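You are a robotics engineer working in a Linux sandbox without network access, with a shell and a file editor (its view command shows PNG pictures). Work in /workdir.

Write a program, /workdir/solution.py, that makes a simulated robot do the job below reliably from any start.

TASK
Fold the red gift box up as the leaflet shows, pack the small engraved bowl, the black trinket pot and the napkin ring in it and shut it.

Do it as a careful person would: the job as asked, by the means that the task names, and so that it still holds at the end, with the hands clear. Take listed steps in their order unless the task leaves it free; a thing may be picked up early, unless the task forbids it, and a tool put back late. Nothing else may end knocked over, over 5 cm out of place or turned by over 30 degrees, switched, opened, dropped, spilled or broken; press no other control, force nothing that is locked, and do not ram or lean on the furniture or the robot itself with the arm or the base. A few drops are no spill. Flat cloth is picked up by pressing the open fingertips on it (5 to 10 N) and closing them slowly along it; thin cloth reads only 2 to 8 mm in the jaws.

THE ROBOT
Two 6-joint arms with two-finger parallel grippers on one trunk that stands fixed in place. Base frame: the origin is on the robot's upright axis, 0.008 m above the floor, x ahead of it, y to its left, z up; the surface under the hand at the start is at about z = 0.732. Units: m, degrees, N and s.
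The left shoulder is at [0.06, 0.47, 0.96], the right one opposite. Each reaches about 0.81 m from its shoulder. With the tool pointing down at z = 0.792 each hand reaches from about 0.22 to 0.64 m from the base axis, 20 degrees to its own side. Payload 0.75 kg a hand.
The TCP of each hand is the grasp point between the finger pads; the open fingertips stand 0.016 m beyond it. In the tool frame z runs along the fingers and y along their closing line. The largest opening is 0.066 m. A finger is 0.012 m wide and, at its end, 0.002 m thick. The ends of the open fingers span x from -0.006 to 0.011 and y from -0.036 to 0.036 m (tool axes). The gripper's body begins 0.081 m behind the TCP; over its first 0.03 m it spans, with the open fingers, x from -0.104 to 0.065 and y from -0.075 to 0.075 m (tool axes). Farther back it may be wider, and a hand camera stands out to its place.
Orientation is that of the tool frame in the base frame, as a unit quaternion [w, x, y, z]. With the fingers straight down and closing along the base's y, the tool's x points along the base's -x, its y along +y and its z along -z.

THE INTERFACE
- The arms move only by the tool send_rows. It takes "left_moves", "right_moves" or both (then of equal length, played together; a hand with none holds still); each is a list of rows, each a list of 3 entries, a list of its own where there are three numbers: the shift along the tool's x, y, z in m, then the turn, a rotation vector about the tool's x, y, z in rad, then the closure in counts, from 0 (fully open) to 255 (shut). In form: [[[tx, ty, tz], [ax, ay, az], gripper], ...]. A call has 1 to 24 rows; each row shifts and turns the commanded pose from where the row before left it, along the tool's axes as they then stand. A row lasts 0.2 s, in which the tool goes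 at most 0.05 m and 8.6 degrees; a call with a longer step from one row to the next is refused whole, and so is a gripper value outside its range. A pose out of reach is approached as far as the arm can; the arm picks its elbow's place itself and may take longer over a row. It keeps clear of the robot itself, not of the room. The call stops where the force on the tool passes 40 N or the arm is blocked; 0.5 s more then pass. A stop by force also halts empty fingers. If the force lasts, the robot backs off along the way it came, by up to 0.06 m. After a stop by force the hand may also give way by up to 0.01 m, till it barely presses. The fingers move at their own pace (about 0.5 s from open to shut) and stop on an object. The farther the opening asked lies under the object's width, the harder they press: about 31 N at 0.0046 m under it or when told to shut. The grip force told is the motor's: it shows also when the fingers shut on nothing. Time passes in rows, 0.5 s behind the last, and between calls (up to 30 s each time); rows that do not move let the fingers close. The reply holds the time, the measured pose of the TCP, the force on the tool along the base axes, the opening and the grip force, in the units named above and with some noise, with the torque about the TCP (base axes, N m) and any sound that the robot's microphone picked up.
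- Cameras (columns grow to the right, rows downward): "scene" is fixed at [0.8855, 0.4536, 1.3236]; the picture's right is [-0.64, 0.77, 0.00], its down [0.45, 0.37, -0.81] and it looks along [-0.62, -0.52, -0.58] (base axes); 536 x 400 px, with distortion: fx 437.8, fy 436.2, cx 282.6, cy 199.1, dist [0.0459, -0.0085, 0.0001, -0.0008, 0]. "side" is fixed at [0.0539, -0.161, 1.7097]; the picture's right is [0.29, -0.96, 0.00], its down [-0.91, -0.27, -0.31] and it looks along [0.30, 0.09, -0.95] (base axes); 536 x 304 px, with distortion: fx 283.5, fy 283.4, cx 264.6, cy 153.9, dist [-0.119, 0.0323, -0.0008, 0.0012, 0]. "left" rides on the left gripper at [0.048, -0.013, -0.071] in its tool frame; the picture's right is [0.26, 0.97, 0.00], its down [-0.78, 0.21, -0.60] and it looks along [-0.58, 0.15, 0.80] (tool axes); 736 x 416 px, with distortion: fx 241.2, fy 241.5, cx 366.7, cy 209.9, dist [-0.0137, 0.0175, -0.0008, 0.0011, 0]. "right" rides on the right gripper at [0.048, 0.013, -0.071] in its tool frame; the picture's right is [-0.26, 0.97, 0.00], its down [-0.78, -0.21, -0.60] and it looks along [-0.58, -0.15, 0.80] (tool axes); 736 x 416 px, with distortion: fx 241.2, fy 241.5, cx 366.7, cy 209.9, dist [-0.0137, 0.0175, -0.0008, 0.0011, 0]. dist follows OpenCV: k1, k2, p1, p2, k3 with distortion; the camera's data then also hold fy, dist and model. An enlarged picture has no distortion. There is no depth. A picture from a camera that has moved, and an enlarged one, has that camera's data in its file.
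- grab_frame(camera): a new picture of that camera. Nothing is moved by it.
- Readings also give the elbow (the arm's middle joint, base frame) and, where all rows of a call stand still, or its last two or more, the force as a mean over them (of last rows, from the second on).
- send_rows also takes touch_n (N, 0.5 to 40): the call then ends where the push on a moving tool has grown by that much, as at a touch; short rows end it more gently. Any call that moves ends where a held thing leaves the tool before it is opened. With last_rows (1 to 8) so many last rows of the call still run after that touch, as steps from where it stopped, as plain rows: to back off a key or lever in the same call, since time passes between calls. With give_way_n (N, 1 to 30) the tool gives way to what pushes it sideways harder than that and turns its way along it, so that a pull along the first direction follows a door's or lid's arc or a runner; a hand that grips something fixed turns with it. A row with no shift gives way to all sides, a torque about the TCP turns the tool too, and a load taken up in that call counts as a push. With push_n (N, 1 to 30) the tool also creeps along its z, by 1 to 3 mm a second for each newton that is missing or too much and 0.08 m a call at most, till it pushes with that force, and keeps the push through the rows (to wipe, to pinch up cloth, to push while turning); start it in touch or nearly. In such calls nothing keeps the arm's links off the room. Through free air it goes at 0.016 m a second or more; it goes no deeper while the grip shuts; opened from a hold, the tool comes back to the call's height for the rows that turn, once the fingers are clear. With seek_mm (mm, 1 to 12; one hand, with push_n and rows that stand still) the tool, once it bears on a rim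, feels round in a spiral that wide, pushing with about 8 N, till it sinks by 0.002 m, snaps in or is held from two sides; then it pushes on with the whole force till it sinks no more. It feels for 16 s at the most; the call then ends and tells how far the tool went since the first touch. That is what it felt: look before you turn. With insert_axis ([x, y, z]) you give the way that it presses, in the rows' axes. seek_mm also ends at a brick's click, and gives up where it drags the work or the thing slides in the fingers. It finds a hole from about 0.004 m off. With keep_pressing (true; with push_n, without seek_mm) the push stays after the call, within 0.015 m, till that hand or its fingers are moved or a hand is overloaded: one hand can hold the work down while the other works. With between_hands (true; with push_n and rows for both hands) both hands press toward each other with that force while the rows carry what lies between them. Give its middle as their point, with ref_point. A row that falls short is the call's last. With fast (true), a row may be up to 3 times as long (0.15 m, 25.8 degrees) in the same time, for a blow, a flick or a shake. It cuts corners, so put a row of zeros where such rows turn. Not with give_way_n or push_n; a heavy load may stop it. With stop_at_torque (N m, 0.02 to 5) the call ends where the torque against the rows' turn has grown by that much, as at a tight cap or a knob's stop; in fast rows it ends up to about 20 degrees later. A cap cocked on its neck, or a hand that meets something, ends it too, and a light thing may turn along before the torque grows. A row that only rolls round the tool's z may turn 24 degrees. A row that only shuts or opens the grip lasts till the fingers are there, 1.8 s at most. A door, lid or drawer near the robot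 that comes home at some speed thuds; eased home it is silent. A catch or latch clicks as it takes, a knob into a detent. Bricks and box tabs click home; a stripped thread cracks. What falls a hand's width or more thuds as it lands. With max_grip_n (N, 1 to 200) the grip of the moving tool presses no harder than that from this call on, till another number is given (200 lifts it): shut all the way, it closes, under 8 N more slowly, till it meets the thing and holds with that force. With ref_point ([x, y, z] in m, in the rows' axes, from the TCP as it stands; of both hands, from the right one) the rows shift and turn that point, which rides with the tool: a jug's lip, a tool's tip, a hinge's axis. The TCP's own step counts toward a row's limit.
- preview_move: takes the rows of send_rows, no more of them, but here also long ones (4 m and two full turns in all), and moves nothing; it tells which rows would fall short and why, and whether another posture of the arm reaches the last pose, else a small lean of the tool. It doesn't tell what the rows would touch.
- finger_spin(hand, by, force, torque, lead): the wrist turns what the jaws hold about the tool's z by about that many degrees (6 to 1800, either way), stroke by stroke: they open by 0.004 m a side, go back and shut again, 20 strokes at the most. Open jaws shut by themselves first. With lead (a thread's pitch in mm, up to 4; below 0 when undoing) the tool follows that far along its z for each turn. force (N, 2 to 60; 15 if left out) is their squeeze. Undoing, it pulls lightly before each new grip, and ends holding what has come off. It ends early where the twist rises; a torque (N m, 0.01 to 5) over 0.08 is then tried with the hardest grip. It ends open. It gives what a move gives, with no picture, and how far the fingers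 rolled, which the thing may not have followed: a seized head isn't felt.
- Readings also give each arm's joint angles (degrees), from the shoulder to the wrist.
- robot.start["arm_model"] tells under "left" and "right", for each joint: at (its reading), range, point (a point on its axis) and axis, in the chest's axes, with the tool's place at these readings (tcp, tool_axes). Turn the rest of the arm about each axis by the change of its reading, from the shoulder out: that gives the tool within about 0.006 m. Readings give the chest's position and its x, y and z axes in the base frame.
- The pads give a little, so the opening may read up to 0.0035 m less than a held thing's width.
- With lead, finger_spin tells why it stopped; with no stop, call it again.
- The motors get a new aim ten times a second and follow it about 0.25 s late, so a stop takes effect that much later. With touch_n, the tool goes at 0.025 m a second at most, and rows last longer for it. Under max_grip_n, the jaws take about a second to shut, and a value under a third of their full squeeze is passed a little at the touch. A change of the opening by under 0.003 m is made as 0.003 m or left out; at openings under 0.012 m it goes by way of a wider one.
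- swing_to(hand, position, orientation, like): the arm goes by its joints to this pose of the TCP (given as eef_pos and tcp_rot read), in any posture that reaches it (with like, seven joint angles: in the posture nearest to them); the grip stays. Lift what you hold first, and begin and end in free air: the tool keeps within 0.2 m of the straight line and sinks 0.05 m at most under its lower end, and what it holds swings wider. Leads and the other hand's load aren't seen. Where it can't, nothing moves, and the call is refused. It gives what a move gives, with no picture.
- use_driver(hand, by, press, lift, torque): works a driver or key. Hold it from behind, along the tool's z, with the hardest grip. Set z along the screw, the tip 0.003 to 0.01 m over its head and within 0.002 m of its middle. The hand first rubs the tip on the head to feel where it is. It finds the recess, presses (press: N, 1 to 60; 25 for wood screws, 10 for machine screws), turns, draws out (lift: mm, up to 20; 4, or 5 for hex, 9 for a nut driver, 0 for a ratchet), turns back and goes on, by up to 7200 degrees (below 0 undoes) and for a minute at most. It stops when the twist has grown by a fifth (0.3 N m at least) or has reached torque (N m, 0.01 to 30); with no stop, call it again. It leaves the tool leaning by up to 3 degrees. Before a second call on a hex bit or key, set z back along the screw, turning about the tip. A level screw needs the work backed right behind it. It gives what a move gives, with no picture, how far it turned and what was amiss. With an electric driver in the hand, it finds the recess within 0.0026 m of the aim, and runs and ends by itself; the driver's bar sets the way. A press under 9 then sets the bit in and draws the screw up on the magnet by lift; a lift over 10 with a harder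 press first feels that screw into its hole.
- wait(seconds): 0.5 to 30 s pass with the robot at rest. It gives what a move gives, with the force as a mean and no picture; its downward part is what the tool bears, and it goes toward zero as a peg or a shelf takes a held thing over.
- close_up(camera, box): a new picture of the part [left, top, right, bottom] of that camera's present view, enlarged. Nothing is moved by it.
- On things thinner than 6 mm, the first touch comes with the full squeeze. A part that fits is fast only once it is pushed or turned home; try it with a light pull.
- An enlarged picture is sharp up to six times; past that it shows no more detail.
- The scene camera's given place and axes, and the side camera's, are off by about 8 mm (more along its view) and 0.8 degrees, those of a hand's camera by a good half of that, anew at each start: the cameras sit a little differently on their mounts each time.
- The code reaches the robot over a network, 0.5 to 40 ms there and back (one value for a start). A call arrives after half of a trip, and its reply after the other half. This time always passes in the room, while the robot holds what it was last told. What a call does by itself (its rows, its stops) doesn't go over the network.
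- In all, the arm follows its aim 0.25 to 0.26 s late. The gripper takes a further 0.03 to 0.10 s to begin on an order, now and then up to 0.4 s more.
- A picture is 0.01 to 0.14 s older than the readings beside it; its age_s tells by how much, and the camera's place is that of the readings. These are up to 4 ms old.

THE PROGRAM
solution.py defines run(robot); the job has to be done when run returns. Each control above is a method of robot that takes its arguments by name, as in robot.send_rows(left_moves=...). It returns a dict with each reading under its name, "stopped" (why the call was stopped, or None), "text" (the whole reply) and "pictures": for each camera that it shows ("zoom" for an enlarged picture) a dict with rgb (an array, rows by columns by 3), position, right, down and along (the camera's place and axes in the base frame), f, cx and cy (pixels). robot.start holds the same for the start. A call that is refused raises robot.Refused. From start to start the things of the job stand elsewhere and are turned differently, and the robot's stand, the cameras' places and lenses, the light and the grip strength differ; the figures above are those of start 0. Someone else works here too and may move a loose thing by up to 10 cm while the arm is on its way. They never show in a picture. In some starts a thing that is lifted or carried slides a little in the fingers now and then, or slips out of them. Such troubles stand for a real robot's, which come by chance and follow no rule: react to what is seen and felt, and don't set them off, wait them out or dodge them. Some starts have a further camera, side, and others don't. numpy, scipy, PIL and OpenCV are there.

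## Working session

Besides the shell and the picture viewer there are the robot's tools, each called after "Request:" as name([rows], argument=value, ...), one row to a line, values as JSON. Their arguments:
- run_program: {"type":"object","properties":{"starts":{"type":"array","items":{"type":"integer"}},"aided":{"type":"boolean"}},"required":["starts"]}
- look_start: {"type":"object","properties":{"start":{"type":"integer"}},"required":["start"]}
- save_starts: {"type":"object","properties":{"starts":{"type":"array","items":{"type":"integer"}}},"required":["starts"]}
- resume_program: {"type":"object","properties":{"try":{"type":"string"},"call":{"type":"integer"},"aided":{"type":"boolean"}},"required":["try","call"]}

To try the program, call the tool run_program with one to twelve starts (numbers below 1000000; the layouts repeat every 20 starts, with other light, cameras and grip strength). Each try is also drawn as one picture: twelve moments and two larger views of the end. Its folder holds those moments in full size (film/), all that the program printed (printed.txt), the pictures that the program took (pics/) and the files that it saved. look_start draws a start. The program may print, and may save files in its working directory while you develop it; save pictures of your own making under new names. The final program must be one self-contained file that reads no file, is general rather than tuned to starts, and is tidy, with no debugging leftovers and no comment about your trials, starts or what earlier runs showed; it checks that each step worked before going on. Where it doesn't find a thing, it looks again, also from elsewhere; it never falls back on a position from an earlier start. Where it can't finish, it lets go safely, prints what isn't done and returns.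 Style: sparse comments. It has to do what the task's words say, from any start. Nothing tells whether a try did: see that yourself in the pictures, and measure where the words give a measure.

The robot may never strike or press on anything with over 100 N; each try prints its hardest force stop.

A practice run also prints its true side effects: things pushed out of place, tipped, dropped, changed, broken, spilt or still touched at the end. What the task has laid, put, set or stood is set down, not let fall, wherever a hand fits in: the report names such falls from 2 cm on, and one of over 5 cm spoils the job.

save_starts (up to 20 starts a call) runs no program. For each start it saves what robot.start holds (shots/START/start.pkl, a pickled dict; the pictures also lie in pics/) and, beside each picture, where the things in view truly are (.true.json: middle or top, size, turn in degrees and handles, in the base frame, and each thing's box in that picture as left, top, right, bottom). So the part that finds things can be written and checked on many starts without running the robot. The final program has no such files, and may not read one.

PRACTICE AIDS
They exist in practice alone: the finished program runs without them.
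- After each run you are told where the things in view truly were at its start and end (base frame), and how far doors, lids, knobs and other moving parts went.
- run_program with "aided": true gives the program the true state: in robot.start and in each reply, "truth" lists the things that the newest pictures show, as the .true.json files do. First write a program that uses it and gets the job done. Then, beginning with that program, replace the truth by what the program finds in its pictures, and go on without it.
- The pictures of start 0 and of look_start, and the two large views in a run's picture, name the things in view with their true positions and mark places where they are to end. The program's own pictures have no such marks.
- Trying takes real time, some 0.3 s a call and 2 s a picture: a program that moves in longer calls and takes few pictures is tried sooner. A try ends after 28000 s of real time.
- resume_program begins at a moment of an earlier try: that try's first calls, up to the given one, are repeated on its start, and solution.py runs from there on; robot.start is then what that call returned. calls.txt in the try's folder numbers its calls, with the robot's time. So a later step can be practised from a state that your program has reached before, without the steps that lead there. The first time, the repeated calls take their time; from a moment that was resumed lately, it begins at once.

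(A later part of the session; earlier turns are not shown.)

```bash
cd /workdir && cat src/i_hands.py
```

```text
from h_items import *  # BUILD-DROP


class Hands(Porter):
    """Moves that touch the card."""

    def tool(self, tip, lean, jaw, offset=0.0):
        """A hand's pose from figures in the box's frame; `tip` places the lowest corner of a fingertip."""
        T = tool(tip, leaning(*lean), jaw, offset)
        return self.frame @ shifted(T, 0.005 * T[:3, 0] * np.clip(10 * T[2, 0], -1, 1))

    def push(self, *force):
        return self.frame[:3, :3] @ np.array(force, float)

    def height(self, arm):
        return lowest(arm.pose, arm.width) - self.frame[2, 3]

    def land(self, arm, level, force):
        """Lower the fingertip onto what lies at `level` and press on it."""
        goal = shifted(arm.goal, Z * (self.frame[2, 3] + level - lowest(arm.goal, arm.opening)))
        self.go(arm, Step(goal, speed=0.004), Step(force=-0.5 * force * Z), Step(force=-force * Z), Step())
        for extra in (3, 6, 9):
            if self.height(arm) < level + 0.002 or np.linalg.norm(arm.force) > min(28, force + 13):
                break
            self.go(arm, Step(force=-(force + extra) * Z))
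        arm.weight = arm.press.copy()

    def hold(self, arm, point, lean, force=22):
        """Pin the card to the table with the shut fingers."""
        self.travel(arm, self.tool(mm(*point, 12), (0, arm.side * lean), -arm.side * X), 0.0)
        self.land(arm, CARD / 2, force)

    def lifting(self, arm):
        """Steps that take the force off where the hand stands, so that it drags nothing, and lift it."""
        return [Step(arm.pose, force=0.4 * arm.press * Z), Step(shifted(arm.pose, 0.004 * Z), force=np.zeros(3)),
                Step(shifted(arm.pose, 0.02 * Z), speed=0.008)]

    def let_go(self, *arms):
        self.play({arm: self.lifting(arm) for arm in arms})

    def back_off(self, arm):
        """Open fingers that hold something, and draw a hand that is low back along them."""
        if self.height(arm) < 0.14:
            if arm.opening < arm.width - 0.001:
                self.grip(arm, min(OPEN, arm.width + 0.016))
            self.go(arm, Step(arm.pose @ pose(None, -0.04 * Z), speed=0.008))

    def shove(self, target, force=12):
        """Press on both ends of the flat blank, take it along, and last turn it about the middle between the hands."""
        def ease(spot):
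            return 0.2 * abs(spot[1]) - abs(min(apply(T, spot)[0] for T in (self.frame, target)) - 0.32)

        spots = {arm: max((mm(x, y, 2) for x in (-70, -35, 0, 35, 75) for y in ys), key=ease)
                 for arm, ys in ((self.left, (260, 210, 165, 110)), (self.right, (-115, -50)))}
        yaw = np.clip(bearing(self.frame[:3, 0], target[:3, 0]), -10, 10)
        askew = about(apply(target, sum(spots.values()) / 2), Z, yaw) @ target
        way = [between(self.frame, askew, s) for s in np.linspace(0, 1, 4)] + [target]
        plans = {}
        for arm, spot in spots.items():
            tips = [apply(T, spot) for T in way]
            home = np.cross(Z, unit((arm.shoulder - tips[2]) * [1, 1, 0]))
            for lean in range(0, 31, 3):
                poses = [tool(tip + 0.012 * Z, turn(home, lean) @ -Z, -arm.side * X) for tip in tips]
                if max(map(arm.stretch, poses)) < REACH:
                    break
            else:
                continue
            self.travel(arm, poses[0], 0.0)
            self.land(arm, CARD / 2, force)
            down, plans[arm] = arm.goal[:3, 3] - poses[0][:3, 3], []
            for T, a, b in zip(poses[1:], tips, tips[1:]):
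                plans[arm] += [Step(force=arm.press + 0.45 * force * unit(b - a)), Step(shifted(T, down), speed=0.006), Step()]
        self.play(plans)
        self.let_go(*plans)
        self.frame = between(self.frame, target, 0.85)

    def drag(self, target):
        """Take the box along by a side that stands."""
        arm, name, lean = (self.left, "near_side", 15) if self.angles["near_side"] > 60 else (self.right, "far_side", -27)
        x = 96.5 + 0.7 * (90 - self.angles[name])
        self.travel(arm, self.tool(mm(-arm.side * x, arm.side * 55, 36), (0, lean), -arm.side * X), 0.026)
        self.grip(arm, 0.0)
        self.go(arm, Step(shifted(target @ inv(self.frame) @ arm.pose, 0.001 * Z), speed=0.006), Step())
        self.grip(arm, 0.026)
        self.frame = target

    def braced(self, arm, steps):
        """Run one hand's steps while the other, which holds the card, meets their sideways force."""
        holder = self.other(arm)
        holder.weight = holder.weight + max(0.0, np.linalg.norm(holder.force) - 32) * Z
        counter = [Step(force=None if s.force is None else holder.weight - 0.7 * s.force * [1, 1, 0]) for s in steps]
        self.play({arm: steps, holder: counter})

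    def polar(self, arm, hinge, axis, finger):
        """Radius and angle of one fingertip about a hinge of the lying card."""
        p = apply(inv(self.frame) @ arm.pose, TIP + finger * arm.width / 2 * Y) - hinge
        out = p @ np.cross(Z, axis)
        return math.hypot(out, p[2]), math.degrees(math.atan2(p[2], out))

    def jaw_for(self, arm, out):
        """Closing direction across a flap's edge that keeps the bulky side of the hand from the other hand."""
        return -arm.side * X if abs(out[0]) > 0.5 else Y

    def lift_flap(self, arm, name, across, length, top, bite):
        """Catch the edge of a flap that lies flat with one fingertip, pushing with `bite` newtons, and raise it by friction."""
        _, hinge, axis, _ = PANELS[name]
        out, along = np.cross(Z, axis), np.abs(axis)
        jaw = self.jaw_for(arm, out)
        push, sideways, angle, reached = bite + 2, 0.0, 0.0, 0.0

        def at(radius, angle, up=0.0):
            tip = hinge + across * along + radius * (turn(axis, angle) @ out) + (up - 0.001) * Z
            return self.tool(tip, 5 * out[:2], jaw, OPEN / 2 * (jaw @ out))

        def force(angle):
            return self.push(*sideways * along - push * turn(axis, angle) @ out)

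        def adjust(angle):
            felt = arm.felt @ self.frame[:3, :3]
            radial = -felt @ out / max(0.5, math.cos(math.radians(angle)))
            return (np.clip(push + 0.8 * (np.interp(angle, [16, 30], [bite, 6]) - radial), 6, bite + 7),
                    np.clip(sideways - 0.7 * felt @ along, -4, 4))

        self.travel(arm, at(length + 0.005, 0, 0.01), OPEN)
        self.land(arm, -CARD / 2, 7)
        down = arm.press.copy()
        self.braced(arm, [Step(at(length, 0, -0.001), force=force(0) + down, speed=0.001), Step()])
        self.braced(arm, [Step(force=force(0) + s * down) for s in (1, 0.8, 0.6, 0.4, 0.2, 0)])
        hinge = hinge + out * np.clip(self.polar(arm, hinge, axis, jaw @ out)[0] - length, -0.006, 0.006)
        while reached < top and angle < top + 25:
            speed = 0.003 if angle else 0.001
            angle += math.degrees((0.008 if angle else 0.005) / length)
            self.braced(arm, [Step(at(length, angle), force=force(angle), speed=speed)])
            radius, there = self.polar(arm, hinge, axis, jaw @ out)
            if radius < length - 0.0065:
                break
            reached = there
            push, sideways = adjust(there)
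        self.braced(arm, [Step(at(length + 0.005, max(reached, 8) + 4), force=np.zeros(3), speed=0.002),
                          Step(at(length + 0.014, max(reached, 8)), speed=0.005)])
        self.angles[name] = max(0.0, 0.5 * (reached - 10))

    def sweep_flap(self, name, across, length, top, lean, outward):
        """Push a flap that stands off the table from outside with one finger's pad, over to `top`, and let it set."""
        arm = self.left
        _, hinge, axis, _ = PANELS[name]
        out = np.cross(Z, axis)
        jaw, lean = self.jaw_for(arm, out), outward * out[:2] + lean * np.abs(axis[:2])

        def at(angle, off=0.0):
            R = turn(axis, angle)
            edge = R @ (length * out - (CARD / 2 + off) * Z)
            tip = edge - 0.01 * R @ out if angle > 80 else edge - 0.01 * Z
            tip[2] = max(tip[2], 0.001)
            return self.tool(hinge + across * np.abs(axis) + tip, lean, jaw, OPEN / 2 * (jaw @ out))

        def force(angle):
            R = turn(axis, angle)
            return self.push(*angle / 28 * R[:, 2] * [1, 1, angle > 90] - np.interp(angle, [40, 70], [5, 0]) * R @ out)

        start = max(8, self.angles[name] - 3)
        angles = np.linspace(start, top, math.ceil((top - start) / 10) + 1)
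        self.travel(arm, shifted(at(start), 0.01 * self.push(*out)), OPEN, clear=0.075)
        self.braced(arm, [Step(at(a), force=force(a), speed=0.004 if a < 60 else 0.006) for a in angles] + [Step()])
        self.rest(7)
        self.braced(arm, [Step(at(a, 0.002), force=np.zeros(3), speed=0.01) for a in np.linspace(top, 55, 10)])
        self.angles[name] = 0.64 * (top - 10)

    def fold_ear(self, arm, sx):
        """Swing an ear of a standing side round with the outer finger, pushing low down."""
        side = "far_side" if sx > 0 else "near_side"

        def at(x, y, opening=OPEN):
            T = self.tool(mm(sx * (x - 500 * opening), arm.side * y, 10), (0, arm.side * 11), -arm.side * X)
            return Step(T, opening, speed=0.007)

        self.travel(arm, at(np.interp(self.angles[side], [75, 90], [135, 120]), 123).T, OPEN)
        self.go(arm, at(98, 125), at(82, 122), at(67, 114), at(57, 100), at(54, 80), at(55, 62), at(61, 53), Step())
        self.rest(6)
        # Leaving toward the middle draws the side most of the way upright again.
        self.go(arm, at(46, 54, 0.055), at(35, 66, 0.04), at(30, 85, 0.03))
        if self.angles["front"] < 80:
            self.angles[side] = min(self.angles[side], 78.0)

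    def right_side(self, sx):
        """Push a side that leans out upright."""
        arm = self.right

        def at(x, push=0):
            return Step(self.tool(mm(sx * (x - 33), -62, 38), (0, -14), X), force=self.push(-sx * push, 0, 0), speed=0.004)

        self.travel(arm, at(125).T, OPEN, clear=0.11)
        self.braced(arm, [at(96, 5), Step(), Step()])
        self.rest(7)
        self.braced(arm, [at(112)])
        self.angles["far_side" if sx > 0 else "near_side"] = 87.0

    def push_front(self):
        """Get under the lifted inner wall and push the front wall up by it."""
        def at(y, z, push=0):
            return Step(self.tool(mm(0, y, z), (0, -28), Y), 0.0, self.push(0, push, 0), 0.004)

        self.travel(self.right, at(-209, 1).T, 0.0)
        self.braced(self.right, [at(-197, 1, 4), at(-189, 21, 4), at(-175, 48, 3), at(-133, 84, 2), at(-101, 93, 2),
                                 at(-80, 93, 1), at(-105, 90), at(-135, 80), at(-165, 65)])
        self.angles.update(front=35, top=5, inner=17)

    def crease_top(self):
        """Break the stiff crease at the front wall's top, with the pads keeping the crease beside it straight."""
        arm = self.right

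        def at(front, top, opening=0.0, off=0.0):
            along = turn(-X, front + top) @ Y
            tip = -HALF_Y * Y - WALL * turn(-X, front) @ Y + (0.002 - off) * along
            return Step(self.frame @ tool(tip, along, Y), opening, speed=0.006)

        front, top = self.angles["front"] + 5, 0.5 * (self.angles["top"] + self.angles["inner"])
        self.travel(arm, at(front, top, off=0.07).T, 0.056, clear=0.11)
        self.go(arm, at(front, top, 0.056), at(52, 3, 0.02), Step())
        self.grip(arm, 0.0)
        self.go(arm, at(35, 35), at(20, 70), at(8, 100), at(4, 122), Step())
        self.rest(7)
        self.go(arm, at(10, 90), at(18, 66))
        self.grip(arm, 0.04)
        self.go(arm, at(18, 66, 0.04, 0.07))
        self.angles.update(front=16, top=58, inner=16)

    def roll_front(self):
        """Raise the front wall with one finger and bring the inner wall down over the ears with the other."""
        arm, down = self.right, 0

        def at(y, z, lean, opening=66):
            T = self.tool(mm(20, y, z), (0, -lean), Y, -opening / 2000)
            return Step(T, opening / 1000, self.push(0, lean / 30, -down), 0.004)

        def on_wall(front, up):
            return at(*(turn(-X, front) @ [0, -up, -1.6] - 86.5 * Y)[1:], 42 + front / 8)

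        start = self.angles["front"] - 7 if self.angles["front"] > 35 else 2
        self.travel(arm, on_wall(start, 75).T, OPEN, clear=0.11)
        self.braced(arm, [on_wall(front, 45) for front in np.linspace(start, 82, 8)])
        down = 3
        for z, lean, opening in ((41, 52, 55), (38, 52, 44), (37, 42, 40), (37, 32, 38), (36, 22, 38), (36, 12, 39),
                                 (35, 3, 40), (33, 0, 35), (30, 0, 30), (24, 0, 30), (17, 0, 30), (16, 0, 30)):
            self.braced(arm, [at(-93, z, lean, opening)])
            down = np.clip(down + 350 * (arm.pose - arm.goal)[2, 3], 0, 15)
        if self.height(arm) > 0.03:
            raise Failed("the inner wall won't roll over")

    def rock_wall(self):
        """Pinch the rolled wall and rock it, so that its tabs ride over the floor to their slots."""
        arm = self.right
        low = Step(arm.goal, force=-10 * Z, speed=0.004)
        for tilt in (10, 12, 14, 14, 14):
            self.grip(arm, 0.0)
            upright = pose(arm.goal[:3, :3], arm.pose[:3, 3])
            self.go(arm, *[Step(about(apply(upright, TIP), self.frame[:3, 0], angle) @ upright, force=np.zeros(3), speed=0.004)
                           for angle in (tilt, tilt, tilt, tilt, -4, -4, 0, 0)])
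            if arm.width < 0.005:
                break
            if arm.width < 0.0105:
                return self.go(arm, Step(arm.pose, force=-4 * Z))
            self.rest(3)
            self.grip(arm, 0.03)
            self.go(arm, low, Step())
        raise Failed("the inner wall won't lie against the front wall")

    def seat_tabs(self, heard):
        """Press on the top of the pinched wall with the other hand till the tabs click home."""
        left, right = self.left, self.right
        self.let_go(left)
        wall = apply(inv(self.frame) @ right.pose, TIP) * Y
        above = self.tool(wall + mm(-72, 2, 68), (-21, 12), 0.45 * Y - X)
        beside = shifted(above, self.push(-0.01, 0.07, 0.01))
        self.travel(left, beside, 0.0, clear=0.07)
        self.go(left, Step(above, speed=0.012), Step())
        self.land(left, 0.057, 14)
        for force in (26, 29, 32, 32, 32, 32):
            home = self.clicks > heard
            self.grip(right, 0.0, 5)
            while -left.press[2] < force and np.linalg.norm(left.force) < 31:
                self.go(left, Step(force=left.press - 3 * Z))
            self.rest(5)
            if home or self.height(left) < 0.045:
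                break
            self.grip(right, 0.0)
        self.grip(right, 0.034)
        self.go(left, *self.lifting(left), beside)

    def hold_wall(self, y, lean, force):
        """Press on the top of the finished front wall, with the fingertips across its creases."""
        self.travel(self.right, self.tool(mm(0, y, 66), (0, -lean), X), 0.0, clear=0.075)
        self.land(self.right, WALL + CARD / 2, force)

    def crease_back(self):
        """Raise the back wall by the lid's near wing, which leaves the lid's own crease straight."""
        arm, tilt = self.left, self.angles["near_wing"] - 90
        T = self.tool(mm(-92 + 0.44 * tilt, 205, 25), (0, 0), -X)
        T = about(apply(T, TIP), self.frame[:3, 1], tilt) @ about(apply(T, TIP), self.frame[:3, 0], -36) @ T

        def at(back):
            return about(apply(self.frame, HALF_Y * Y), self.frame[:3, 0], back) @ T

        self.travel(arm, at(self.angles["back"]), 0.026)
        self.grip(arm, 0.0)
        self.go(arm, *[Step(at(back), speed=0.008) for back in np.linspace(self.angles["back"], 56, 9)])
        self.rest(7)
        self.go(arm, *[Step(at(back), speed=0.008) for back in (42, 28)])
        self.grip(arm, 0.026)
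        self.go(arm, arm.goal @ pose(None, -0.05 * Z))

    def on_lid(self, back, lid, out=None, lean=None, down=0, speed=0.008):
        """A step for the left fingertip: on the lid's outside, `out` mm from its crease, or else under its far edge."""
        T = panel_poses(np.eye(4), {"back": back, "lid": lid})["lid"]
        tip = apply(T, mm(0, 139.7 + out, -1.6)) if out else apply(T, mm(0, 304.8, 0)) - 0.035 * Z
        lean = lean or np.interp(tip[2], [0.02, 0.12], [32, 42])
        return Step(self.tool(tip, (-8, lean), Y), 0.0, -down * Z, speed)

    def raise_lid(self):
        """Push the back wall upright by the lid's far edge."""
        arm, back = self.left, self.angles["back"] + 0.75 * self.angles["lid"]
        steps = [self.on_lid(b, min(10, b / 4)) for b in np.linspace(back - 3, 60, 6)]
        self.travel(arm, shifted(steps[0].T, self.push(0, 0.025, 0)), 0.0, clear=self.tallest + 0.02)
        self.go(arm, *steps, self.on_lid(75, 14, 135), self.on_lid(88, 16, 135))

    def on_tuck(self, lid, tuck):
        T = panel_poses(np.eye(4), {"back": 88, "lid": lid, "tuck": tuck})["tuck"]
        tip = apply(T, mm(0, 333, -1.6)) - mm(0, 9.3, 3.7)
        return Step(self.tool(tip, (0, -22), X), 0.0, self.push(0, 2.5, 0), 0.003)

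    def tuck_in(self):
        """Fold the upright lid down while the right hand steers its flap in behind the front wall."""
        left, right = self.left, self.right

        def lid(angle, down):
            return [self.on_lid(88, angle, 60, 35, down, 0.003), Step()]

        self.go(left, self.on_lid(88, 34, 130, 45), self.on_lid(88, 47, 130, 45, 0, 0.005),
                self.on_lid(88, 58, 130, 42, 0, 0.005), self.on_lid(88, 64, 110, 38, 1, 0.003), *lid(69, 3))
        self.go(right, *self.lifting(right)[:2], self.tool(mm(0, -106, 62), (0, -35), X),
                self.tool(mm(0, -104, 82), (0, -22), X), self.on_tuck(69, 90), self.on_tuck(69, 105), Step())
        self.play({right: [self.on_tuck(75, 105), Step(), self.on_tuck(79, 103)], left: lid(75, 3) + lid(79, 3) + lid(82, 5)})
        self.go(right, Step(self.tool(mm(0, -115, 66), (0, -22), X), force=np.zeros(3)))
        self.go(left, *lid(92, 4), *lid(92, 9), *lid(92, 14))
        self.rest(7)
        self.let_go(left)
```

```bash
cd /workdir && cat src/g_eyes.py src/e_track.py
```

```text
from f_find import *  # BUILD-DROP


def lattice(xs, ys, zs, step=10):
    axes = [np.linspace(a, b, 2 + int((b - a) / step)) for a, b in (xs, ys, zs)]
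    return np.stack(np.meshgrid(*axes), -1).reshape(-1, 3) / 1000


HAND_BODY = np.vstack([lattice((-28, 28), (-77, 77), (-98, -66), 20), lattice((38, 65), (-23, 23), (-90, -62), 20),
                       lattice((-110, -60), (-23, 23), (-135, -85), 20)])
FINGER_BODY = np.vstack([lattice((-2.5 - 0.34 * d, 7.5 + 0.2 * d), (0, 2 + 0.445 * d), (16 - back, 16 - back))
                         for back in range(0, 81, 6) for d in [min(back, 45)]])
NOMINAL_TABLE = 0.74

# Views of the table: fingertip x, y and height, lean toward x and y, and the way that the camera looks.
WIDE_VIEWS = {"left": [(0.27, 0.38, 0.23, 0, 0, 0), (0.27, 0.22, 0.23, 22, 0, 0), (0.29, 0.1, 0.23, 0, 8, 0),
                       (0.33, 0.12, 0.19, 0, 15, 90), (0.34, 0.38, 0.2, 0, 0, -80)],
              "right": [(0.28, -0.28, 0.23, 10, 0, 0), (0.42, -0.25, 0.23, 0, 0, 0), (0.36, -0.06, 0.23, 0, -10, 0),
                        (0.33, 0.02, 0.17, 0, -25, -90), (0.27, -0.02, 0.21, 15, -20, 20),
                        (0.33, -0.08, 0.2, 0, -5, 90)]}


def hand_points(T, opening):
    finger = FINGER_BODY + opening / 2 * Y
    return apply(T, np.vstack([HAND_BODY, finger, finger * [1, -1, 1]]))


class Eyes(Mover):
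    """Free moves and what is known of the room. `frame` and `angles` say where the box lies and how it is folded."""

    def __init__(self, robot):
        super().__init__(robot)
        self.frame = pose(None, NOMINAL_TABLE * Z)
        self.angles = dict.fromkeys(FOLDS, 0.0)
        self.doubts = {}

    @property
    def table(self):
        return self.frame[2, 3] - CARD / 2

    @property
    def tallest(self):
        return carried(panel_poses(np.eye(4), self.angles))[:, 2].max()

    def route(self, arm, T, opening=None, clear=0.09, speed=0.045):
        """Steps that rise to `clear` above the table, cross over, and come down on T."""
        def raised(P):
            return shifted(P, Z * max(0.0, self.table + clear - lowest(P, max(arm.opening, opening or 0))))

        a, b = raised(arm.goal), raised(T)
        first, last = arm.joints(a)[0], arm.posture(b)
        if last is None:
            raise Failed(f"the {arm.hand} arm can't reach {np.round(T[:3, 3], 3)}")
        count = math.ceil(max(gap(a, b)[0] / 0.04, np.abs(last - first).max() / 6, 1))
        steps = [Step(a, speed=0.03, force=np.zeros(3))]
        for s in np.arange(1, count + 1) / count:
            R = arm.chain.fk(first + s * (last - first) + arm.offsets)[:3, :3]
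            wrist = (1 - s) * apply(a, -WRIST * Z) + s * apply(b, -WRIST * Z)
            steps.append(Step(raised(pose(R, wrist + WRIST * R[:, 2])), opening, speed=speed))
        return steps + [Step(T, speed=0.02), Step()]

    def travel(self, arm, T, opening=None, clear=0.09):
        self.go(arm, *self.route(arm, T, opening, clear))

    def park(self, arm):
        home = tool([0.3, 0.36 * arm.side, self.table + 0.22], -Z, -arm.side * X)
        if gap(arm.goal, home)[0] > 0.02:
            self.travel(arm, home, clear=max(0.15, arm.side * (self.tallest + 0.03)))
        if arm.adrift:
            self.swing(arm, home)

    def view(self, arm, x, y, height, lean_x, lean_y, heading):
        """A picture from this place; the hand leans back toward its shoulder where it has to."""
        tip = np.array([x, y, self.table + height])
        T = tool(tip, leaning(lean_x, lean_y), turn(Z, heading) @ Y)
        hinge = unit(np.cross(Z, arm.shoulder - tip))
        T = next((P for lean in range(0, 60, 3) if arm.stretch(P := about(tip, hinge, lean) @ T) < REACH), T)
        self.go(arm, *self.route(arm, T, OPEN, min(height - 0.015, 0.14)), Step())
        if arm.adrift:
            self.swing(arm, T)
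        return self.shot(arm)

    def views(self, plan):
        shots = []
        for hand, places in plan.items():
            self.park(self.other(self.arms[hand]))
            shots += [self.view(self.arms[hand], *place) for place in places]
        return shots

    def survey(self):
        """Find the blank, the leaflet and the table's edge, and calibrate the arms roughly on the blank."""
        for arm in self.arms.values():
            self.swing(arm, tool([0.3, 0.33 * arm.side, NOMINAL_TABLE + 0.23], -Z, Y - arm.side * X))
        shots = self.views(WIDE_VIEWS)
        for arm in self.arms.values():
            arm.seen_mount = fit_fingers([shot for shot in shots if shot.arm is arm])
            arm.mount = arm.nominal_mount @ twist(arm.seen_mount[0])
        frame, filled = find_box(shots, NOMINAL_TABLE, self.angles)
        frame, errors = calibrate(shots, frame)
        if filled < 0.25 or np.median(errors) > 1:
            for arm in self.arms.values():
                arm.offsets = np.zeros(6)
            raise Failed("the flat box wasn't found")
        self.frame = frame
        self.edge = find_line(shots, np.arange(0.17, 0.36, 0.002), np.arange(-0.7, 0.7, 0.002), self.table, 0.7, 15)
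        self.leaflet = find_line(shots, np.arange(0.42, 0.8, 0.002), np.arange(-0.2, 0.6, 0.002), self.table,
                                 2 * LEAFLET_HALF, 35)
        return True

    def refine(self):
        """Calibrate closely, around the blank at the place of work."""
        x, y, _ = self.frame[:3, 3]
        plan = {hand: [(min(x - 0.03, 0.36), y + arm.side * out, height, -lean / 2, arm.side * lean, arm.side * heading)
                       for heading, lean, out, height in ((-90, 18, 0.16, 0.19), (-30, 13, 0.06, 0.19), (20, 13, 0.1, 0.15),
                                                          (90, 15, 0.02, 0.15), (90, 28, 0.1, 0.11), (70, 0, 0.12, 0.12))]
                for hand, arm in self.arms.items()}
        self.frame, errors = calibrate(self.views(plan), self.frame)
        return np.median(errors) < 1

    def leaflet_gap(self, points):
        x, y, z = apply(inv(self.leaflet), points).T
        return np.maximum(z * math.tan(math.radians(LEAFLET_LEAN)) - x, np.abs(y) - LEAFLET_HALF).min()

    def room(self, points):
        """How far these points keep from the leaflet and the robot's plate."""
        return min(self.leaflet_gap(points), (points - PLATE).max(1).min())

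    def look(self, arm, y, height=0.15):
        """A picture from straight above the box's middle line at `y`."""
        x, y, _ = apply(self.frame, y * Y)
        return self.view(arm, np.clip(x, 0.28, 0.4), y + 0.02 * arm.side, height, 0, 17 * arm.side, 90 * arm.side)

    def see(self, shots, *folded):
        """Update the box's place from these pictures, and measure the flaps that were just folded."""
        lid = {name: self.doubts.get(name, 0.01) for name in ("back", "lid")}
        frame, angles, _ = track(shots, self.frame, self.angles, lid, (30, 20, 12, 7, 4), ~riding_on(folded))
        for name in folded:
            angles = (search_wall if name == "front" else search_flap)(shots, frame, angles, name)
            self.doubts[name] = 3
        frame, angles, found = track(shots, frame, angles, self.doubts, (6, 4, 3, 2))
        if found < 0.4:
            raise Lost("the box isn't where it was")
        self.frame, self.angles = frame, angles

    def search(self):
        """Find the box anew, wherever it has got to."""
        shots = self.views({hand: places[:3] for hand, places in WIDE_VIEWS.items()})
        self.frame, _ = find_box(shots, self.frame[2, 3], self.angles)
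        self.see(shots)
from d_arm import *  # BUILD-DROP


ANCESTRY = np.zeros((len(NAMES), len(FOLDS)))
for _i, _k in enumerate(NAMES):
    while _k != "floor":
        ANCESTRY[_i, FOLDS.index(_k)] = 1
        _k = PANELS[_k][0]


def riding_on(folds):
    """Which edge samples move with any of these folds."""
    return ANCESTRY[:, [FOLDS.index(k) for k in folds]].any(1)[EDGE_OWNER]


def first_hit(poses, origin, points):
    """For the ray to each point, where it first meets the card (1 at the point itself, inf if nowhere)."""
    nearest = np.full(len(points), np.inf)
    for k, T in poses.items():
        o, d = apply(inv(T), origin), (points - origin) @ T[:3, :3]
        s = (math.copysign(CARD / 2, o[2]) - o[2]) / (d[:, 2] + 1e-12)
        flat = o[:2] + s[:, None] * d[:, :2]
        hit = (s > 0) & inside(PANELS[k][3], flat)
        if k == "floor":
            hit &= ~(inside(SLOTS[0], flat) | inside(SLOTS[1], flat))
        nearest[hit] = np.minimum(nearest[hit], s[hit])
    return nearest


def red_borders(shot, poses, reach, chosen):
    """The edge samples that should show as borders of red, with their pixels and the way out of the red."""
    cam = shot.camera
    eye, to_cam = cam[:3, 3], inv(cam)
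    P = carried(poses)
    index = np.flatnonzero(chosen & (sample(shot.hidden, shot.pixels(apply(to_cam, P))[None])[0] < 0.5))
    P, owners, local = P[index], EDGE_OWNER[index], EDGE_POINT[index]
    px, depth = shot.pixels(apply(to_cam, P)), apply(to_cam, P)[:, 2]
    out = carried(poses, owners, local + EDGE_NORMAL[index]) - P
    face = carried(poses, owners, local + np.sign(local * Z)) - P
    along, ray = np.cross(face, out), (eye - P) / np.linalg.norm(eye - P, axis=1)[:, None]
    rim = EDGE_CUT[index] & (CARD * (ray * out).sum(1) * shot.f[0] / depth > 1.5)
    away = np.cross(along, ray)
    away *= (np.sign((away * np.where(rim[:, None], -face, out)).sum(1)) * depth / shot.f[0]
             / (np.linalg.norm(away, axis=1) + 1e-9))[:, None]
    beyond = max(2.0, 0.5 * reach) + rim[:, None] * CARD * shot.f[0] / depth[:, None]
    on, within, without = first_hit(poses, eye, np.vstack([P, P - 2 * away, P + beyond * away])).reshape(3, -1)
    ok = (rim | ((ray * face).sum(1) > 0.1)) & (on > 1 - 0.003 / depth) & np.isfinite(within)
    ok &= np.isinf(without) | rim & (reach <= 6)
    n = (shot.pixels(apply(to_cam, P + 1e-4 * along)) - px)[:, ::-1] * [1, -1]
    n *= (np.sign(((shot.pixels(apply(to_cam, P + away)) - px) * n).sum(1)) / np.linalg.norm(n, axis=1))[:, None]
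    return index[ok], px[ok], n[ok]


def find_edges(shot, poses, reach, chosen=True):
    """Match them with borders in the picture up to `reach` pixels off: samples, pixels, normals, number sought."""
    index, px, n = red_borders(shot, poses, reach, chosen)
    if len(index) == 0:
        return index, px, n, 0
    s = np.arange(-reach - 1, reach + 1.01, 0.5)
    line = px[:, None] + n[:, None] * s[None, :, None]
    profile = sample(shot.redness, line)
    drop = profile[:, :-4] - profile[:, 4:]
    drop[sample(shot.hidden, line)[:, 2:-2] > 0.1] = 0
    best = np.argmax(drop * (1 - 0.3 * (s[2:-2] / reach) ** 2), 1)
    i, k = np.arange(len(best)), np.clip(best, 1, drop.shape[1] - 2)
    a, b, c = drop[i, k - 1], drop[i, k], drop[i, k + 1]
    found = (b > 10) & (k == best) & (np.minimum(a, c) > 0)
    shift = s[2:-2][k] + 0.5 * np.clip(0.5 * (a - c) / (a - 2 * b + c - 1e-6), -1, 1)
    return index[found], (px + n * shift[:, None])[found], n[found], len(index)


def edge_residuals(shot, cam, poses, match):
    """Pixel distances of the matches, their points, and the gradient with respect to each point."""
    index, target, n, _ = match
    P, to_cam = carried(poses)[index], inv(cam)
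    r, *moved = (((shot.pixels(apply(to_cam, P + 1e-5 * d)) - target) * n).sum(1) for d in (0, X, Y, Z))
    return r, P, (np.array(moved) - r).T / 1e-5


def by_motion(P, g, T):
    """Change of the residuals as their points move by a twist in the frame T."""
    return np.c_[g @ T[:3, :3], np.cross(P - T[:3, 3], g) @ T[:3, :3]]


def by_turns(P, g, points, axes):
    return np.einsum("nji,ni->nj", np.cross(axes[None], P[:, None] - points[None]), g) * math.pi / 180


def robust(r, floor=0.5):
    scale = max(floor, 1.5 * np.median(np.abs(r)))
    return 1 / (scale * (1 + (r / (1.5 * scale)) ** 2)) ** 2


def add_shot(H, b, J, own, r, slack):
    """Add one picture to the normal equations; its camera, with Jacobian `own`, may be off by about `slack`."""
    w = robust(r)[:, None] / 3
    link = J.T @ (own * w) @ np.linalg.inv(own.T @ (own * w) + np.diag([1, 1, 1, 0.1, 0.1, 0.1]) / slack ** 2)
    weighted = (J.T - link @ own.T) * w.T
    return H + weighted @ J, b + weighted @ r


def fit_fingers(shots):
    """The camera's place on the hand, from the outline of the open fingers: a twist and its information matrix."""
    shot, arm = shots[0], shots[0].arm
    image = np.mean([shot.rgb[..., 0] for shot in shots], 0)
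    lines = [((7.5, 1.85, 16), (0.2, 0.445, -1), (1, 0.5, 0.4), 3, 30), ((7.5, 0, 16), (-1, 0, 0), (0, -1, 1), 2, 8),
             ((-2.5, 0, 16), (-0.34, 0.1, -1), (-1, -1, 0.2), 3, 30)]
    rows = np.array([[(np.array(p) + t * np.array(d)) / 1000 + arm.width / 2 * Y, d, out]
                     for p, d, out, a, b in lines for t in np.linspace(a, b, 10)])
    P, along, out = np.moveaxis(np.vstack([rows, rows * [1, -1, 1]]), 1, 0)
    x, prior = np.zeros(6), np.eye(6) / 0.005 ** 2
    for reach in (35, 25, 15, 8, 4, 3):
        cam = arm.nominal_mount @ twist(x)
        px, ahead, beside, *moved = (shot.pixels(apply(inv(cam), P + 1e-5 * d)) for d in (0, along, out, X, Y, Z))
        n = (ahead - px)[:, ::-1] * [1, -1]
        n *= (np.sign(((beside - px) * n).sum(1)) / np.linalg.norm(n, axis=1))[:, None]
        s = np.arange(-reach - 1, reach + 1.01, 0.25)
        profile = sample(image, px[:, None] + n[:, None] * s[None, :, None])
        rise = profile[:, 8:] - profile[:, :-8]
        best = (rise / (profile[:, :-8] + 20) if reach > 6 else rise).argmax(1)
        ok = rise[np.arange(len(best)), best] > 12
        r = -s[4:-4][best][ok]
        J = -by_motion(P, np.array([((m - px) * n).sum(1) for m in moved]).T / 1e-5, cam)[ok]
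        step = np.zeros(6)
        for _ in range(8):
            w = robust(r + J @ step, 0.3)
            H = J.T @ (J * w[:, None]) + prior
            step = -np.linalg.solve(H, J.T @ (w * r) + prior @ x)
        x += step
    return x, np.linalg.inv(np.linalg.inv(H) * 4 + np.diag([2e-4] * 3 + [5e-4] * 3) ** 2)


def calibrate(shots, frame, reaches=(40, 30, 20, 12, 8, 5, 3, 3, 2)):
    """Fit the flat blank's place, the joints' offsets and the cameras' mounts to all the shots at once."""
    arms = list(dict.fromkeys(shot.arm for shot in shots))
    spread = np.array([0.05, 0.05, 0.03, 1e-4, 1e-4, 0.3] + ([0.02] * 6 + [0.8, 0.6, 0.7, 2.5, 2.2, 2.5]) * len(arms))
    mounts = [inv(arm.nominal_mount) @ arm.mount for arm in arms]
    x = np.hstack([np.zeros(6)] + [np.r_[T[:3, 3], rotvec(T[:3, :3]), arm.offsets] for arm, T in zip(arms, mounts)])
    first = {arm: 6 + 12 * i for i, arm in enumerate(arms)}
    poses = panel_poses(frame, {})
    for reach in reaches:
        matches = [find_edges(shot, poses, reach) for shot in shots]
        for _ in range(3):
            H, b, errors = np.diag(1 / spread ** 2), x / spread ** 2, []
            for arm, i in first.items():
                mount, sure = arm.seen_mount
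                H[i:i + 6, i:i + 6] += sure
                b[i:i + 6] += sure @ (x[i:i + 6] - mount)
            for shot, match in zip(shots, matches):
                if len(match[0]) < 20:
                    errors.append(np.inf)
                    continue
                T, points, axes = shot.arm.chain.links(shot.q + shot.arm.offsets)
                cam = T @ shot.arm.mount
                r, P, g = edge_residuals(shot, cam, poses, match)
                i, J = first[shot.arm], np.zeros((len(r), len(x)))
                J[:, :6] = by_motion(P, g, poses["floor"])
                J[:, i:i + 6] = own = -by_motion(P, g, cam)
                J[:, i + 6:i + 12] = -by_turns(P, g, points, axes)
                H, b = add_shot(H, b, J, own, r, 3e-4)
                errors.append(np.median(np.abs(r)))
            x -= np.linalg.solve(H, b)
            poses = panel_poses(frame @ twist(x[:6]), {})
            for arm, i in first.items():
                arm.mount, arm.offsets = arm.nominal_mount @ twist(x[i:i + 6]), x[i + 6:i + 12].copy()
    return poses["floor"], np.array(errors)


def track(shots, frame, angles, doubts, reaches, chosen=True):
    """Fit the box's place and, within their `doubts`, its folds; also gives the share of its edges that were found."""
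    spread = np.array([0.02, 0.02, 1e-5, 1e-5, 1e-5, 0.1] + [doubts.get(k, 0.01) for k in FOLDS])
    x = np.zeros(len(spread))

    def state():
        return frame @ twist(x[:6]), {k: angles[k] + change for k, change in zip(FOLDS, x[6:])}

    for reach in reaches:
        matches = [find_edges(shot, panel_poses(*state()), reach, chosen) for shot in shots]
        for _ in range(3):
            poses = panel_poses(*state())
            hinges = np.array([apply(poses[k], PANELS[k][1]) for k in FOLDS])
            axes = np.array([poses[k][:3, :3] @ PANELS[k][2] for k in FOLDS])
            H, b = np.diag(1 / spread ** 2), x / spread ** 2
            for shot, match in zip(shots, matches):
                if len(match[0]) >= 10:
                    r, P, g = edge_residuals(shot, shot.camera, poses, match)
                    J = np.c_[by_motion(P, g, poses["floor"]), by_turns(P, g, hinges, axes) * ANCESTRY[EDGE_OWNER[match[0]]]]
                    H, b = add_shot(H, b, J, -by_motion(P, g, shot.camera), r, 5e-4)
            x -= np.linalg.solve(H, b)
    return *state(), sum(len(match[0]) for match in matches) / (10 + sum(match[3] for match in matches))


def search_flap(shots, frame, angles, name):
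    """The fold, to some degrees, with which most of a flap's edges are found."""
    states = [{**angles, name: angle} for angle in range(-20 if name.endswith("_ear") else 0, 126, 4)]

    def score(state):
        matches = [find_edges(shot, panel_poses(frame, state), 3, riding_on([name])) for shot in shots]
        return sum(len(match[0]) - 0.5 * match[3] for match in matches)

    return states[np.argmax(np.convolve(np.pad(list(map(score, states)), 1, "edge"), [1, 2, 1], "valid"))]


def search_wall(shots, frame, angles, name):
    """The folds of the front or the back wall, and of what hangs on it, with which the box covers the red best."""
    reds = [((2 * shot.red - 1) * (1 - shot.fingers))[::2, ::2] for shot in shots]
    views = [inv(shot.camera) for shot in shots]

    def state(wall, beyond):
        if name == "back":
            return {**angles, "back": wall, "lid": beyond}
        top = np.interp(beyond, [0, 22, 74, 180], [0, 3, 58, 90])
        return {**angles, "front": wall, "top": top, "inner": beyond - top}

    def cover(pair):
        folds = state(*pair)
        outlines = [PANELS[k][3] @ T[:3, :2].T + T[:3, 3] for k, T in panel_poses(frame, folds).items()]
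        score = -0.3 * abs(folds["inner"] - angles["inner"])
        for shot, view, red in zip(shots, views, reds):
            mask = np.zeros(red.shape, np.uint8)
            pixels = np.round(shot.pixels(apply(view, np.vstack(outlines))) / 2).astype(np.int32)
            for corners in np.split(pixels, np.cumsum([len(outline) for outline in outlines[:-1]])):
                cv2.fillPoly(mask, [corners], 1)
            score += red[mask > 0].sum()
        return score

    wall, beyond = max(itertools.product(range(0, 91, 10), range(0, 91 if name == "back" else 181, 10)), key=cover)
    return state(*max(itertools.product(range(wall - 12, min(wall + 13, 91), 2), range(beyond - 14, beyond + 15, 2)), key=cover))
```

```bash
cd /workdir && cat src/x.py; echo ------; cat src/x_all.py; echo -----; cat src/dev.py; echo ----; ls runs | tail -12
```

```text
from dev import *  # BUILD-DROP
class D(Dev):
    tries=0
    def shut(s):
        s.tries+=1; r=super().shut(); s.snap(f'after {s.tries} {r}',(0,0,.05),.45); s.say('after shut'); return r
    def on_tuck(s,lid,tuck): return super().on_tuck(lid,tuck-22*(s.tries==1))
    def raise_lid(s):
        s.snap('pre raise',(0,0,.05),.45); super().raise_lid(); s.snap('raised',(0,0,.05),.45); s.say('raised',s.left)
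    def rest(s,t): super().rest(t); s.snap('rest',(0,0,.05),.45); s.say('rest',s.left)
def run(robot): proceed(begin(robot,'113_start623/14',D),14,15)
------
from dev import *  # BUILD-DROP
def run(robot): proceed(begin(robot))
-----
from j_job import *  # BUILD-DROP
import pickle,time
np.set_printoptions(precision=1, suppress=True, linewidth=200)
SHORT={'front wall':'F','wall top':'T','inner wall':'I','back wall':'B','lid':'L','lid flap':'K','left side':'nS','right side':'fS','left front ear':'nFE','right front ear':'fFE','left back ear':'nBE','right back ear':'fBE','left lid wing':'nW','right lid wing':'fW'}
LONG={'front wall':'front','wall top':'top','inner wall':'inner','back wall':'back','lid':'lid','lid flap':'tuck','left side':'near_side','right side':'far_side','left front ear':'near_front_ear','right front ear':'far_front_ear','left back ear':'near_back_ear','right back ear':'far_back_ear','left lid wing':'near_wing','right lid wing':'far_wing'}
ITEMS=('small engraved bowl','black trinket pot','napkin ring')
def tdict(truth): return {x['name'].replace('red gift box','').strip():x for x in truth or []}
def trueframe(truth):
    T=truth if isinstance(truth,dict) else tdict(truth)
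    return pose(turn(Z,T['']['yaw']),T['']['centre'])
def I(v,k=1000): return ','.join(str(round(c*k)) for c in v)
def FS(F): return I(F[:3,3])+f'y{bearing(F[:3,0]):.0f}'
import builtins
def print(*a,**k):
    with open('log.txt','a') as f: builtins.print(*a,file=f)
    if str(a[0]).startswith(('Trouble','STOP','REACH','Not done','END')) or LOUD: 'Trouble: stopped' in ' '.join(map(str,a)) or builtins.print(' '.join(map(str,a))[:170])
LOUD=False
rims0=find_rims
def find_rims(shots,xs,ys,h,least=.42,steep=0.,**k):
    r=rims0(shots,xs,ys,h,.2,steep,**k); print('rims',len(shots),*[f'{s:.2f}@{I(c[:2])}r{_*1000:.0f}' for s,c,_ in r[:5 if len(shots)>1 else 2]]); return [x for x in r if x[0]>least]
track0=track
def track(*a):
    r=track0(*a); Job.found=r[2]; return r
import traceback
def where(): return '>'.join(f.name for f in traceback.extract_stack() if hasattr(Job,f.name) and f.name not in('took','send','play','go','braced','attempt'))[-40:]
class Dev(Job):
    dry=False; n=0; save=True
    def __init__(s,robot):
        super().__init__(robot); s.truth=tdict(robot.start.get('truth')); s.told={}; s.cams={k:p for k,p in robot.start['pictures'].items() if k not in HANDS}
    def changes(s):
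        now={SHORT[k]:f"{round(x['now'])}" for k,x in s.truth.items() if k in SHORT}
        for k,n in zip(('',)+ITEMS,('box','bowl','pot','ring')):
            if k in s.truth: x=s.truth[k]; now[n]=I(x['centre'])+(f"y{x['yaw']:.0f}" if not k else '')+(f"t{x['tilt']}" if x['tilt'] else '')
        out=[f'{k}={v}' for k,v in now.items() if s.told.get(k,'0')!=v]; s.told=now
        return ' '.join(sorted(out))
    def say(s,tag,*arms):
        if s.dry: return
        out=''
        for a in arms:
            P=apply(inv(s.frame)@a.pose,TIP); G=apply(inv(s.frame)@a.goal,TIP)
            out+=f" {a.hand[0]}[{I(P)}] e[{I(P-G)}] F[{I(a.felt,1)}][{I(a.force,1)}] w{a.width*1000:.0f}"
        print(f'{s.robot.calls} {tag}{out} | {s.changes()}',flush=True)
    def took(s,reply):
        s.truth.update(tdict(reply.get('truth')))
        for l in reply['text'].splitlines():
            if 'heard' in l: print('SOUND',l[:80])
        if 'out of reach' in reply['text']: print('REACH',*[l[:10]+l[l.find('row'):] for l in reply['text'].splitlines() if 'out of reach' in l])
        if reply['stopped']: print('STOP',s.robot.calls,where(),reply['stopped'][11:].replace('the force on the tool passed its limit at','').split(' (the read')[0].split(';')[0])
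        for h in HANDS:
            if np.linalg.norm(reply[h+'_force'])>33: print('high',s.robot.calls,where(),h,I(reply[h+'_force'],1))
        return super().took(reply)
    def shot(s,arm):
        if s.dry: return None
        r=s.robot.grab_frame(camera=arm.hand); s.truth.update(tdict(r.get('truth'))); sh=Shot(r['pictures'][arm.hand],arm); sh.raw=(arm.hand,s.robot.calls,arm.q.copy(),arm.width,r['pictures'][arm.hand]); return sh
    def snap(s,tag,p=(0,0,0),size=0.3,cam='scene'):
        if s.dry: return
        if cam in HANDS: r=s.robot.grab_frame(camera=cam)
        else:
            v=s.cams[cam]; H,W=v['rgb'].shape[:2]; c=apply(inv(camera_reading(v))@s.frame,p); px=c[:2]/c[2]*v['f']+[v['cx'],v['cy']]; w=size/c[2]*v['f']/2; h=w*H/W
            x0=min(max(0,px[0]-w),W-2*w); y0=min(max(0,px[1]-h),H-2*h)
            r=s.robot.close_up(camera=cam,box=[int(x0),int(y0),int(x0+2*w),int(y0+2*h)])
        s.truth.update(tdict(r.get('truth')))
        im=next(iter(r['pictures'].values()))['rgb'][...,::-1].copy(); cv2.putText(im,str(tag),(5,22),0,.7,(0,255,255),2)
        cv2.imwrite(f's{s.n:03d}.jpg',im); s.n+=1
    def see(s,shots,*folded):
        if s.dry:
            seen=s.__dict__.setdefault('dry_seen',{})
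            for k in folded:
                seen[k]=seen.get(k,0)+1
                if k=='front': continue
                s.angles[k]=([0,20] if k=='top' else [0,85,85,90] if '_ear' in k else [78 if k=='tuck' else 92 if 'wing' in k else 86])[:seen[k]][-1]
            return
        if s.save: pickle.dump(dict(raw=[x.raw for x in shots],folded=folded,frame=s.frame,angles=dict(s.angles),doubts=dict(s.doubts),truth=s.truth,cal={h:(a.mount,a.offsets,a.nominal_mount,a.chain.__dict__) for h,a in s.arms.items()}),open(f'see{s.robot.calls:03d}.pkl','wb'))
        try: super().see(shots,*folded)
        finally: s.say(f'see {s.found:.2f} {FS(s.frame)} '+' '.join(f'{SHORT[t]}{s.angles[k]:.0f}' for t,k in LONG.items() if k in folded or 'front' in folded and k in('top','inner') or t in s.truth and abs(s.truth[t]['now']-s.angles[k])>4 and abs(s.angles[k])>.5 and s.doubts.get(k,0)!=.3 or k in('back','lid') and s.angles['back']>3))
    watch=False
    def lift_flap(s,arm,name,*a):
        super().lift_flap(arm,name,*a)
        if not s.dry: print('lifted',name,round(s.angles[name]))
    def rock_wall(s):
        s.say('rolled',s.right); s.right.dry_width=.009; s.watch=True
        try: super().rock_wall()
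        finally: s.watch=False; s.right.dry_width=0; s.say('rocked',s.right)
    def seat_tabs(s,*a):
        s.watch=True
        try: super().seat_tabs(*a)
        finally: s.watch=False
    def rest(s,t):
        super().rest(t)
        if s.watch: s.say('rest',s.left,s.right)
    def keep(s,name):
        if s.dry: return
        d={k:v for k,v in s.__dict__.items() if k not in('robot','reply','left','right','table_shots','card')}
        pickle.dump(freeze(d),open(f'{name}_{s.robot.calls}.pkl','wb')); print('KEEP',name,s.robot.calls)
class Counted:
    def __init__(s,r,n=0): s.r=r; s.calls=n; s.start=r.start; s.Refused=r.Refused
    def __getattr__(s,k):
        f=getattr(s.r,k)
        def g(**a): s.calls+=1; return f(**a)
        return g
def freeze(o):
    if type(o).__name__ in('Arm','Chain'): return ('OBJ',type(o).__name__,freeze(o.__dict__))
    if isinstance(o,dict): return {k:freeze(v) for k,v in o.items()}
    return o
def thaw(o):
    if isinstance(o,tuple) and len(o)==3 and isinstance(o[0],str) and o[0]=='OBJ':
        c=globals()[o[1]]; x=c.__new__(c); x.__dict__.update(thaw(o[2])); return x
    if isinstance(o,dict): return {k:thaw(v) for k,v in o.items()}
    return o
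def proceed(s,first=0,last=99):
    for i,st in list(enumerate(s.steps()))[first:last]:
        s.phase=st[0]; s.keep(f'{i:02d}'); print('==',i,st[0])
        if not s.attempt(*st[1:]): print('Not done',i,st[0]); s.withdraw(); break
    if not s.dry: s.told={}; print('END',' '.join(w for w in s.changes().split() if w[0] in 'BFKLT'))
def begin(robot,path=None,cls=None):
    cls=cls or Dev
    if getattr(robot,'dry',False) is True:
        s=robot.s=cls(robot); s.dry=True; s.lids=[(0,0),(16,0),(41,3),(41,3),(88,92)]; return s
    if not path: return cls(Counted(robot))
    import glob
    f=glob.glob('/workdir/runs/'+path+'_*.pkl')[0]
    s=cls.__new__(cls); s.__dict__.update(thaw(pickle.load(open(f,'rb')))); s.robot=Counted(robot,int(f[:-4].split('_')[-1])); s.reply=dict(robot.start); s.n=0
    s.left,s.right=s.arms['left'],s.arms['right']; s.told={}
    return s
----
112_start512
112_start513
113_start514
113_start515
113_start516
113_start517
113_start518
113_start519
113_start620
113_start622
113_start623
114_start623
```

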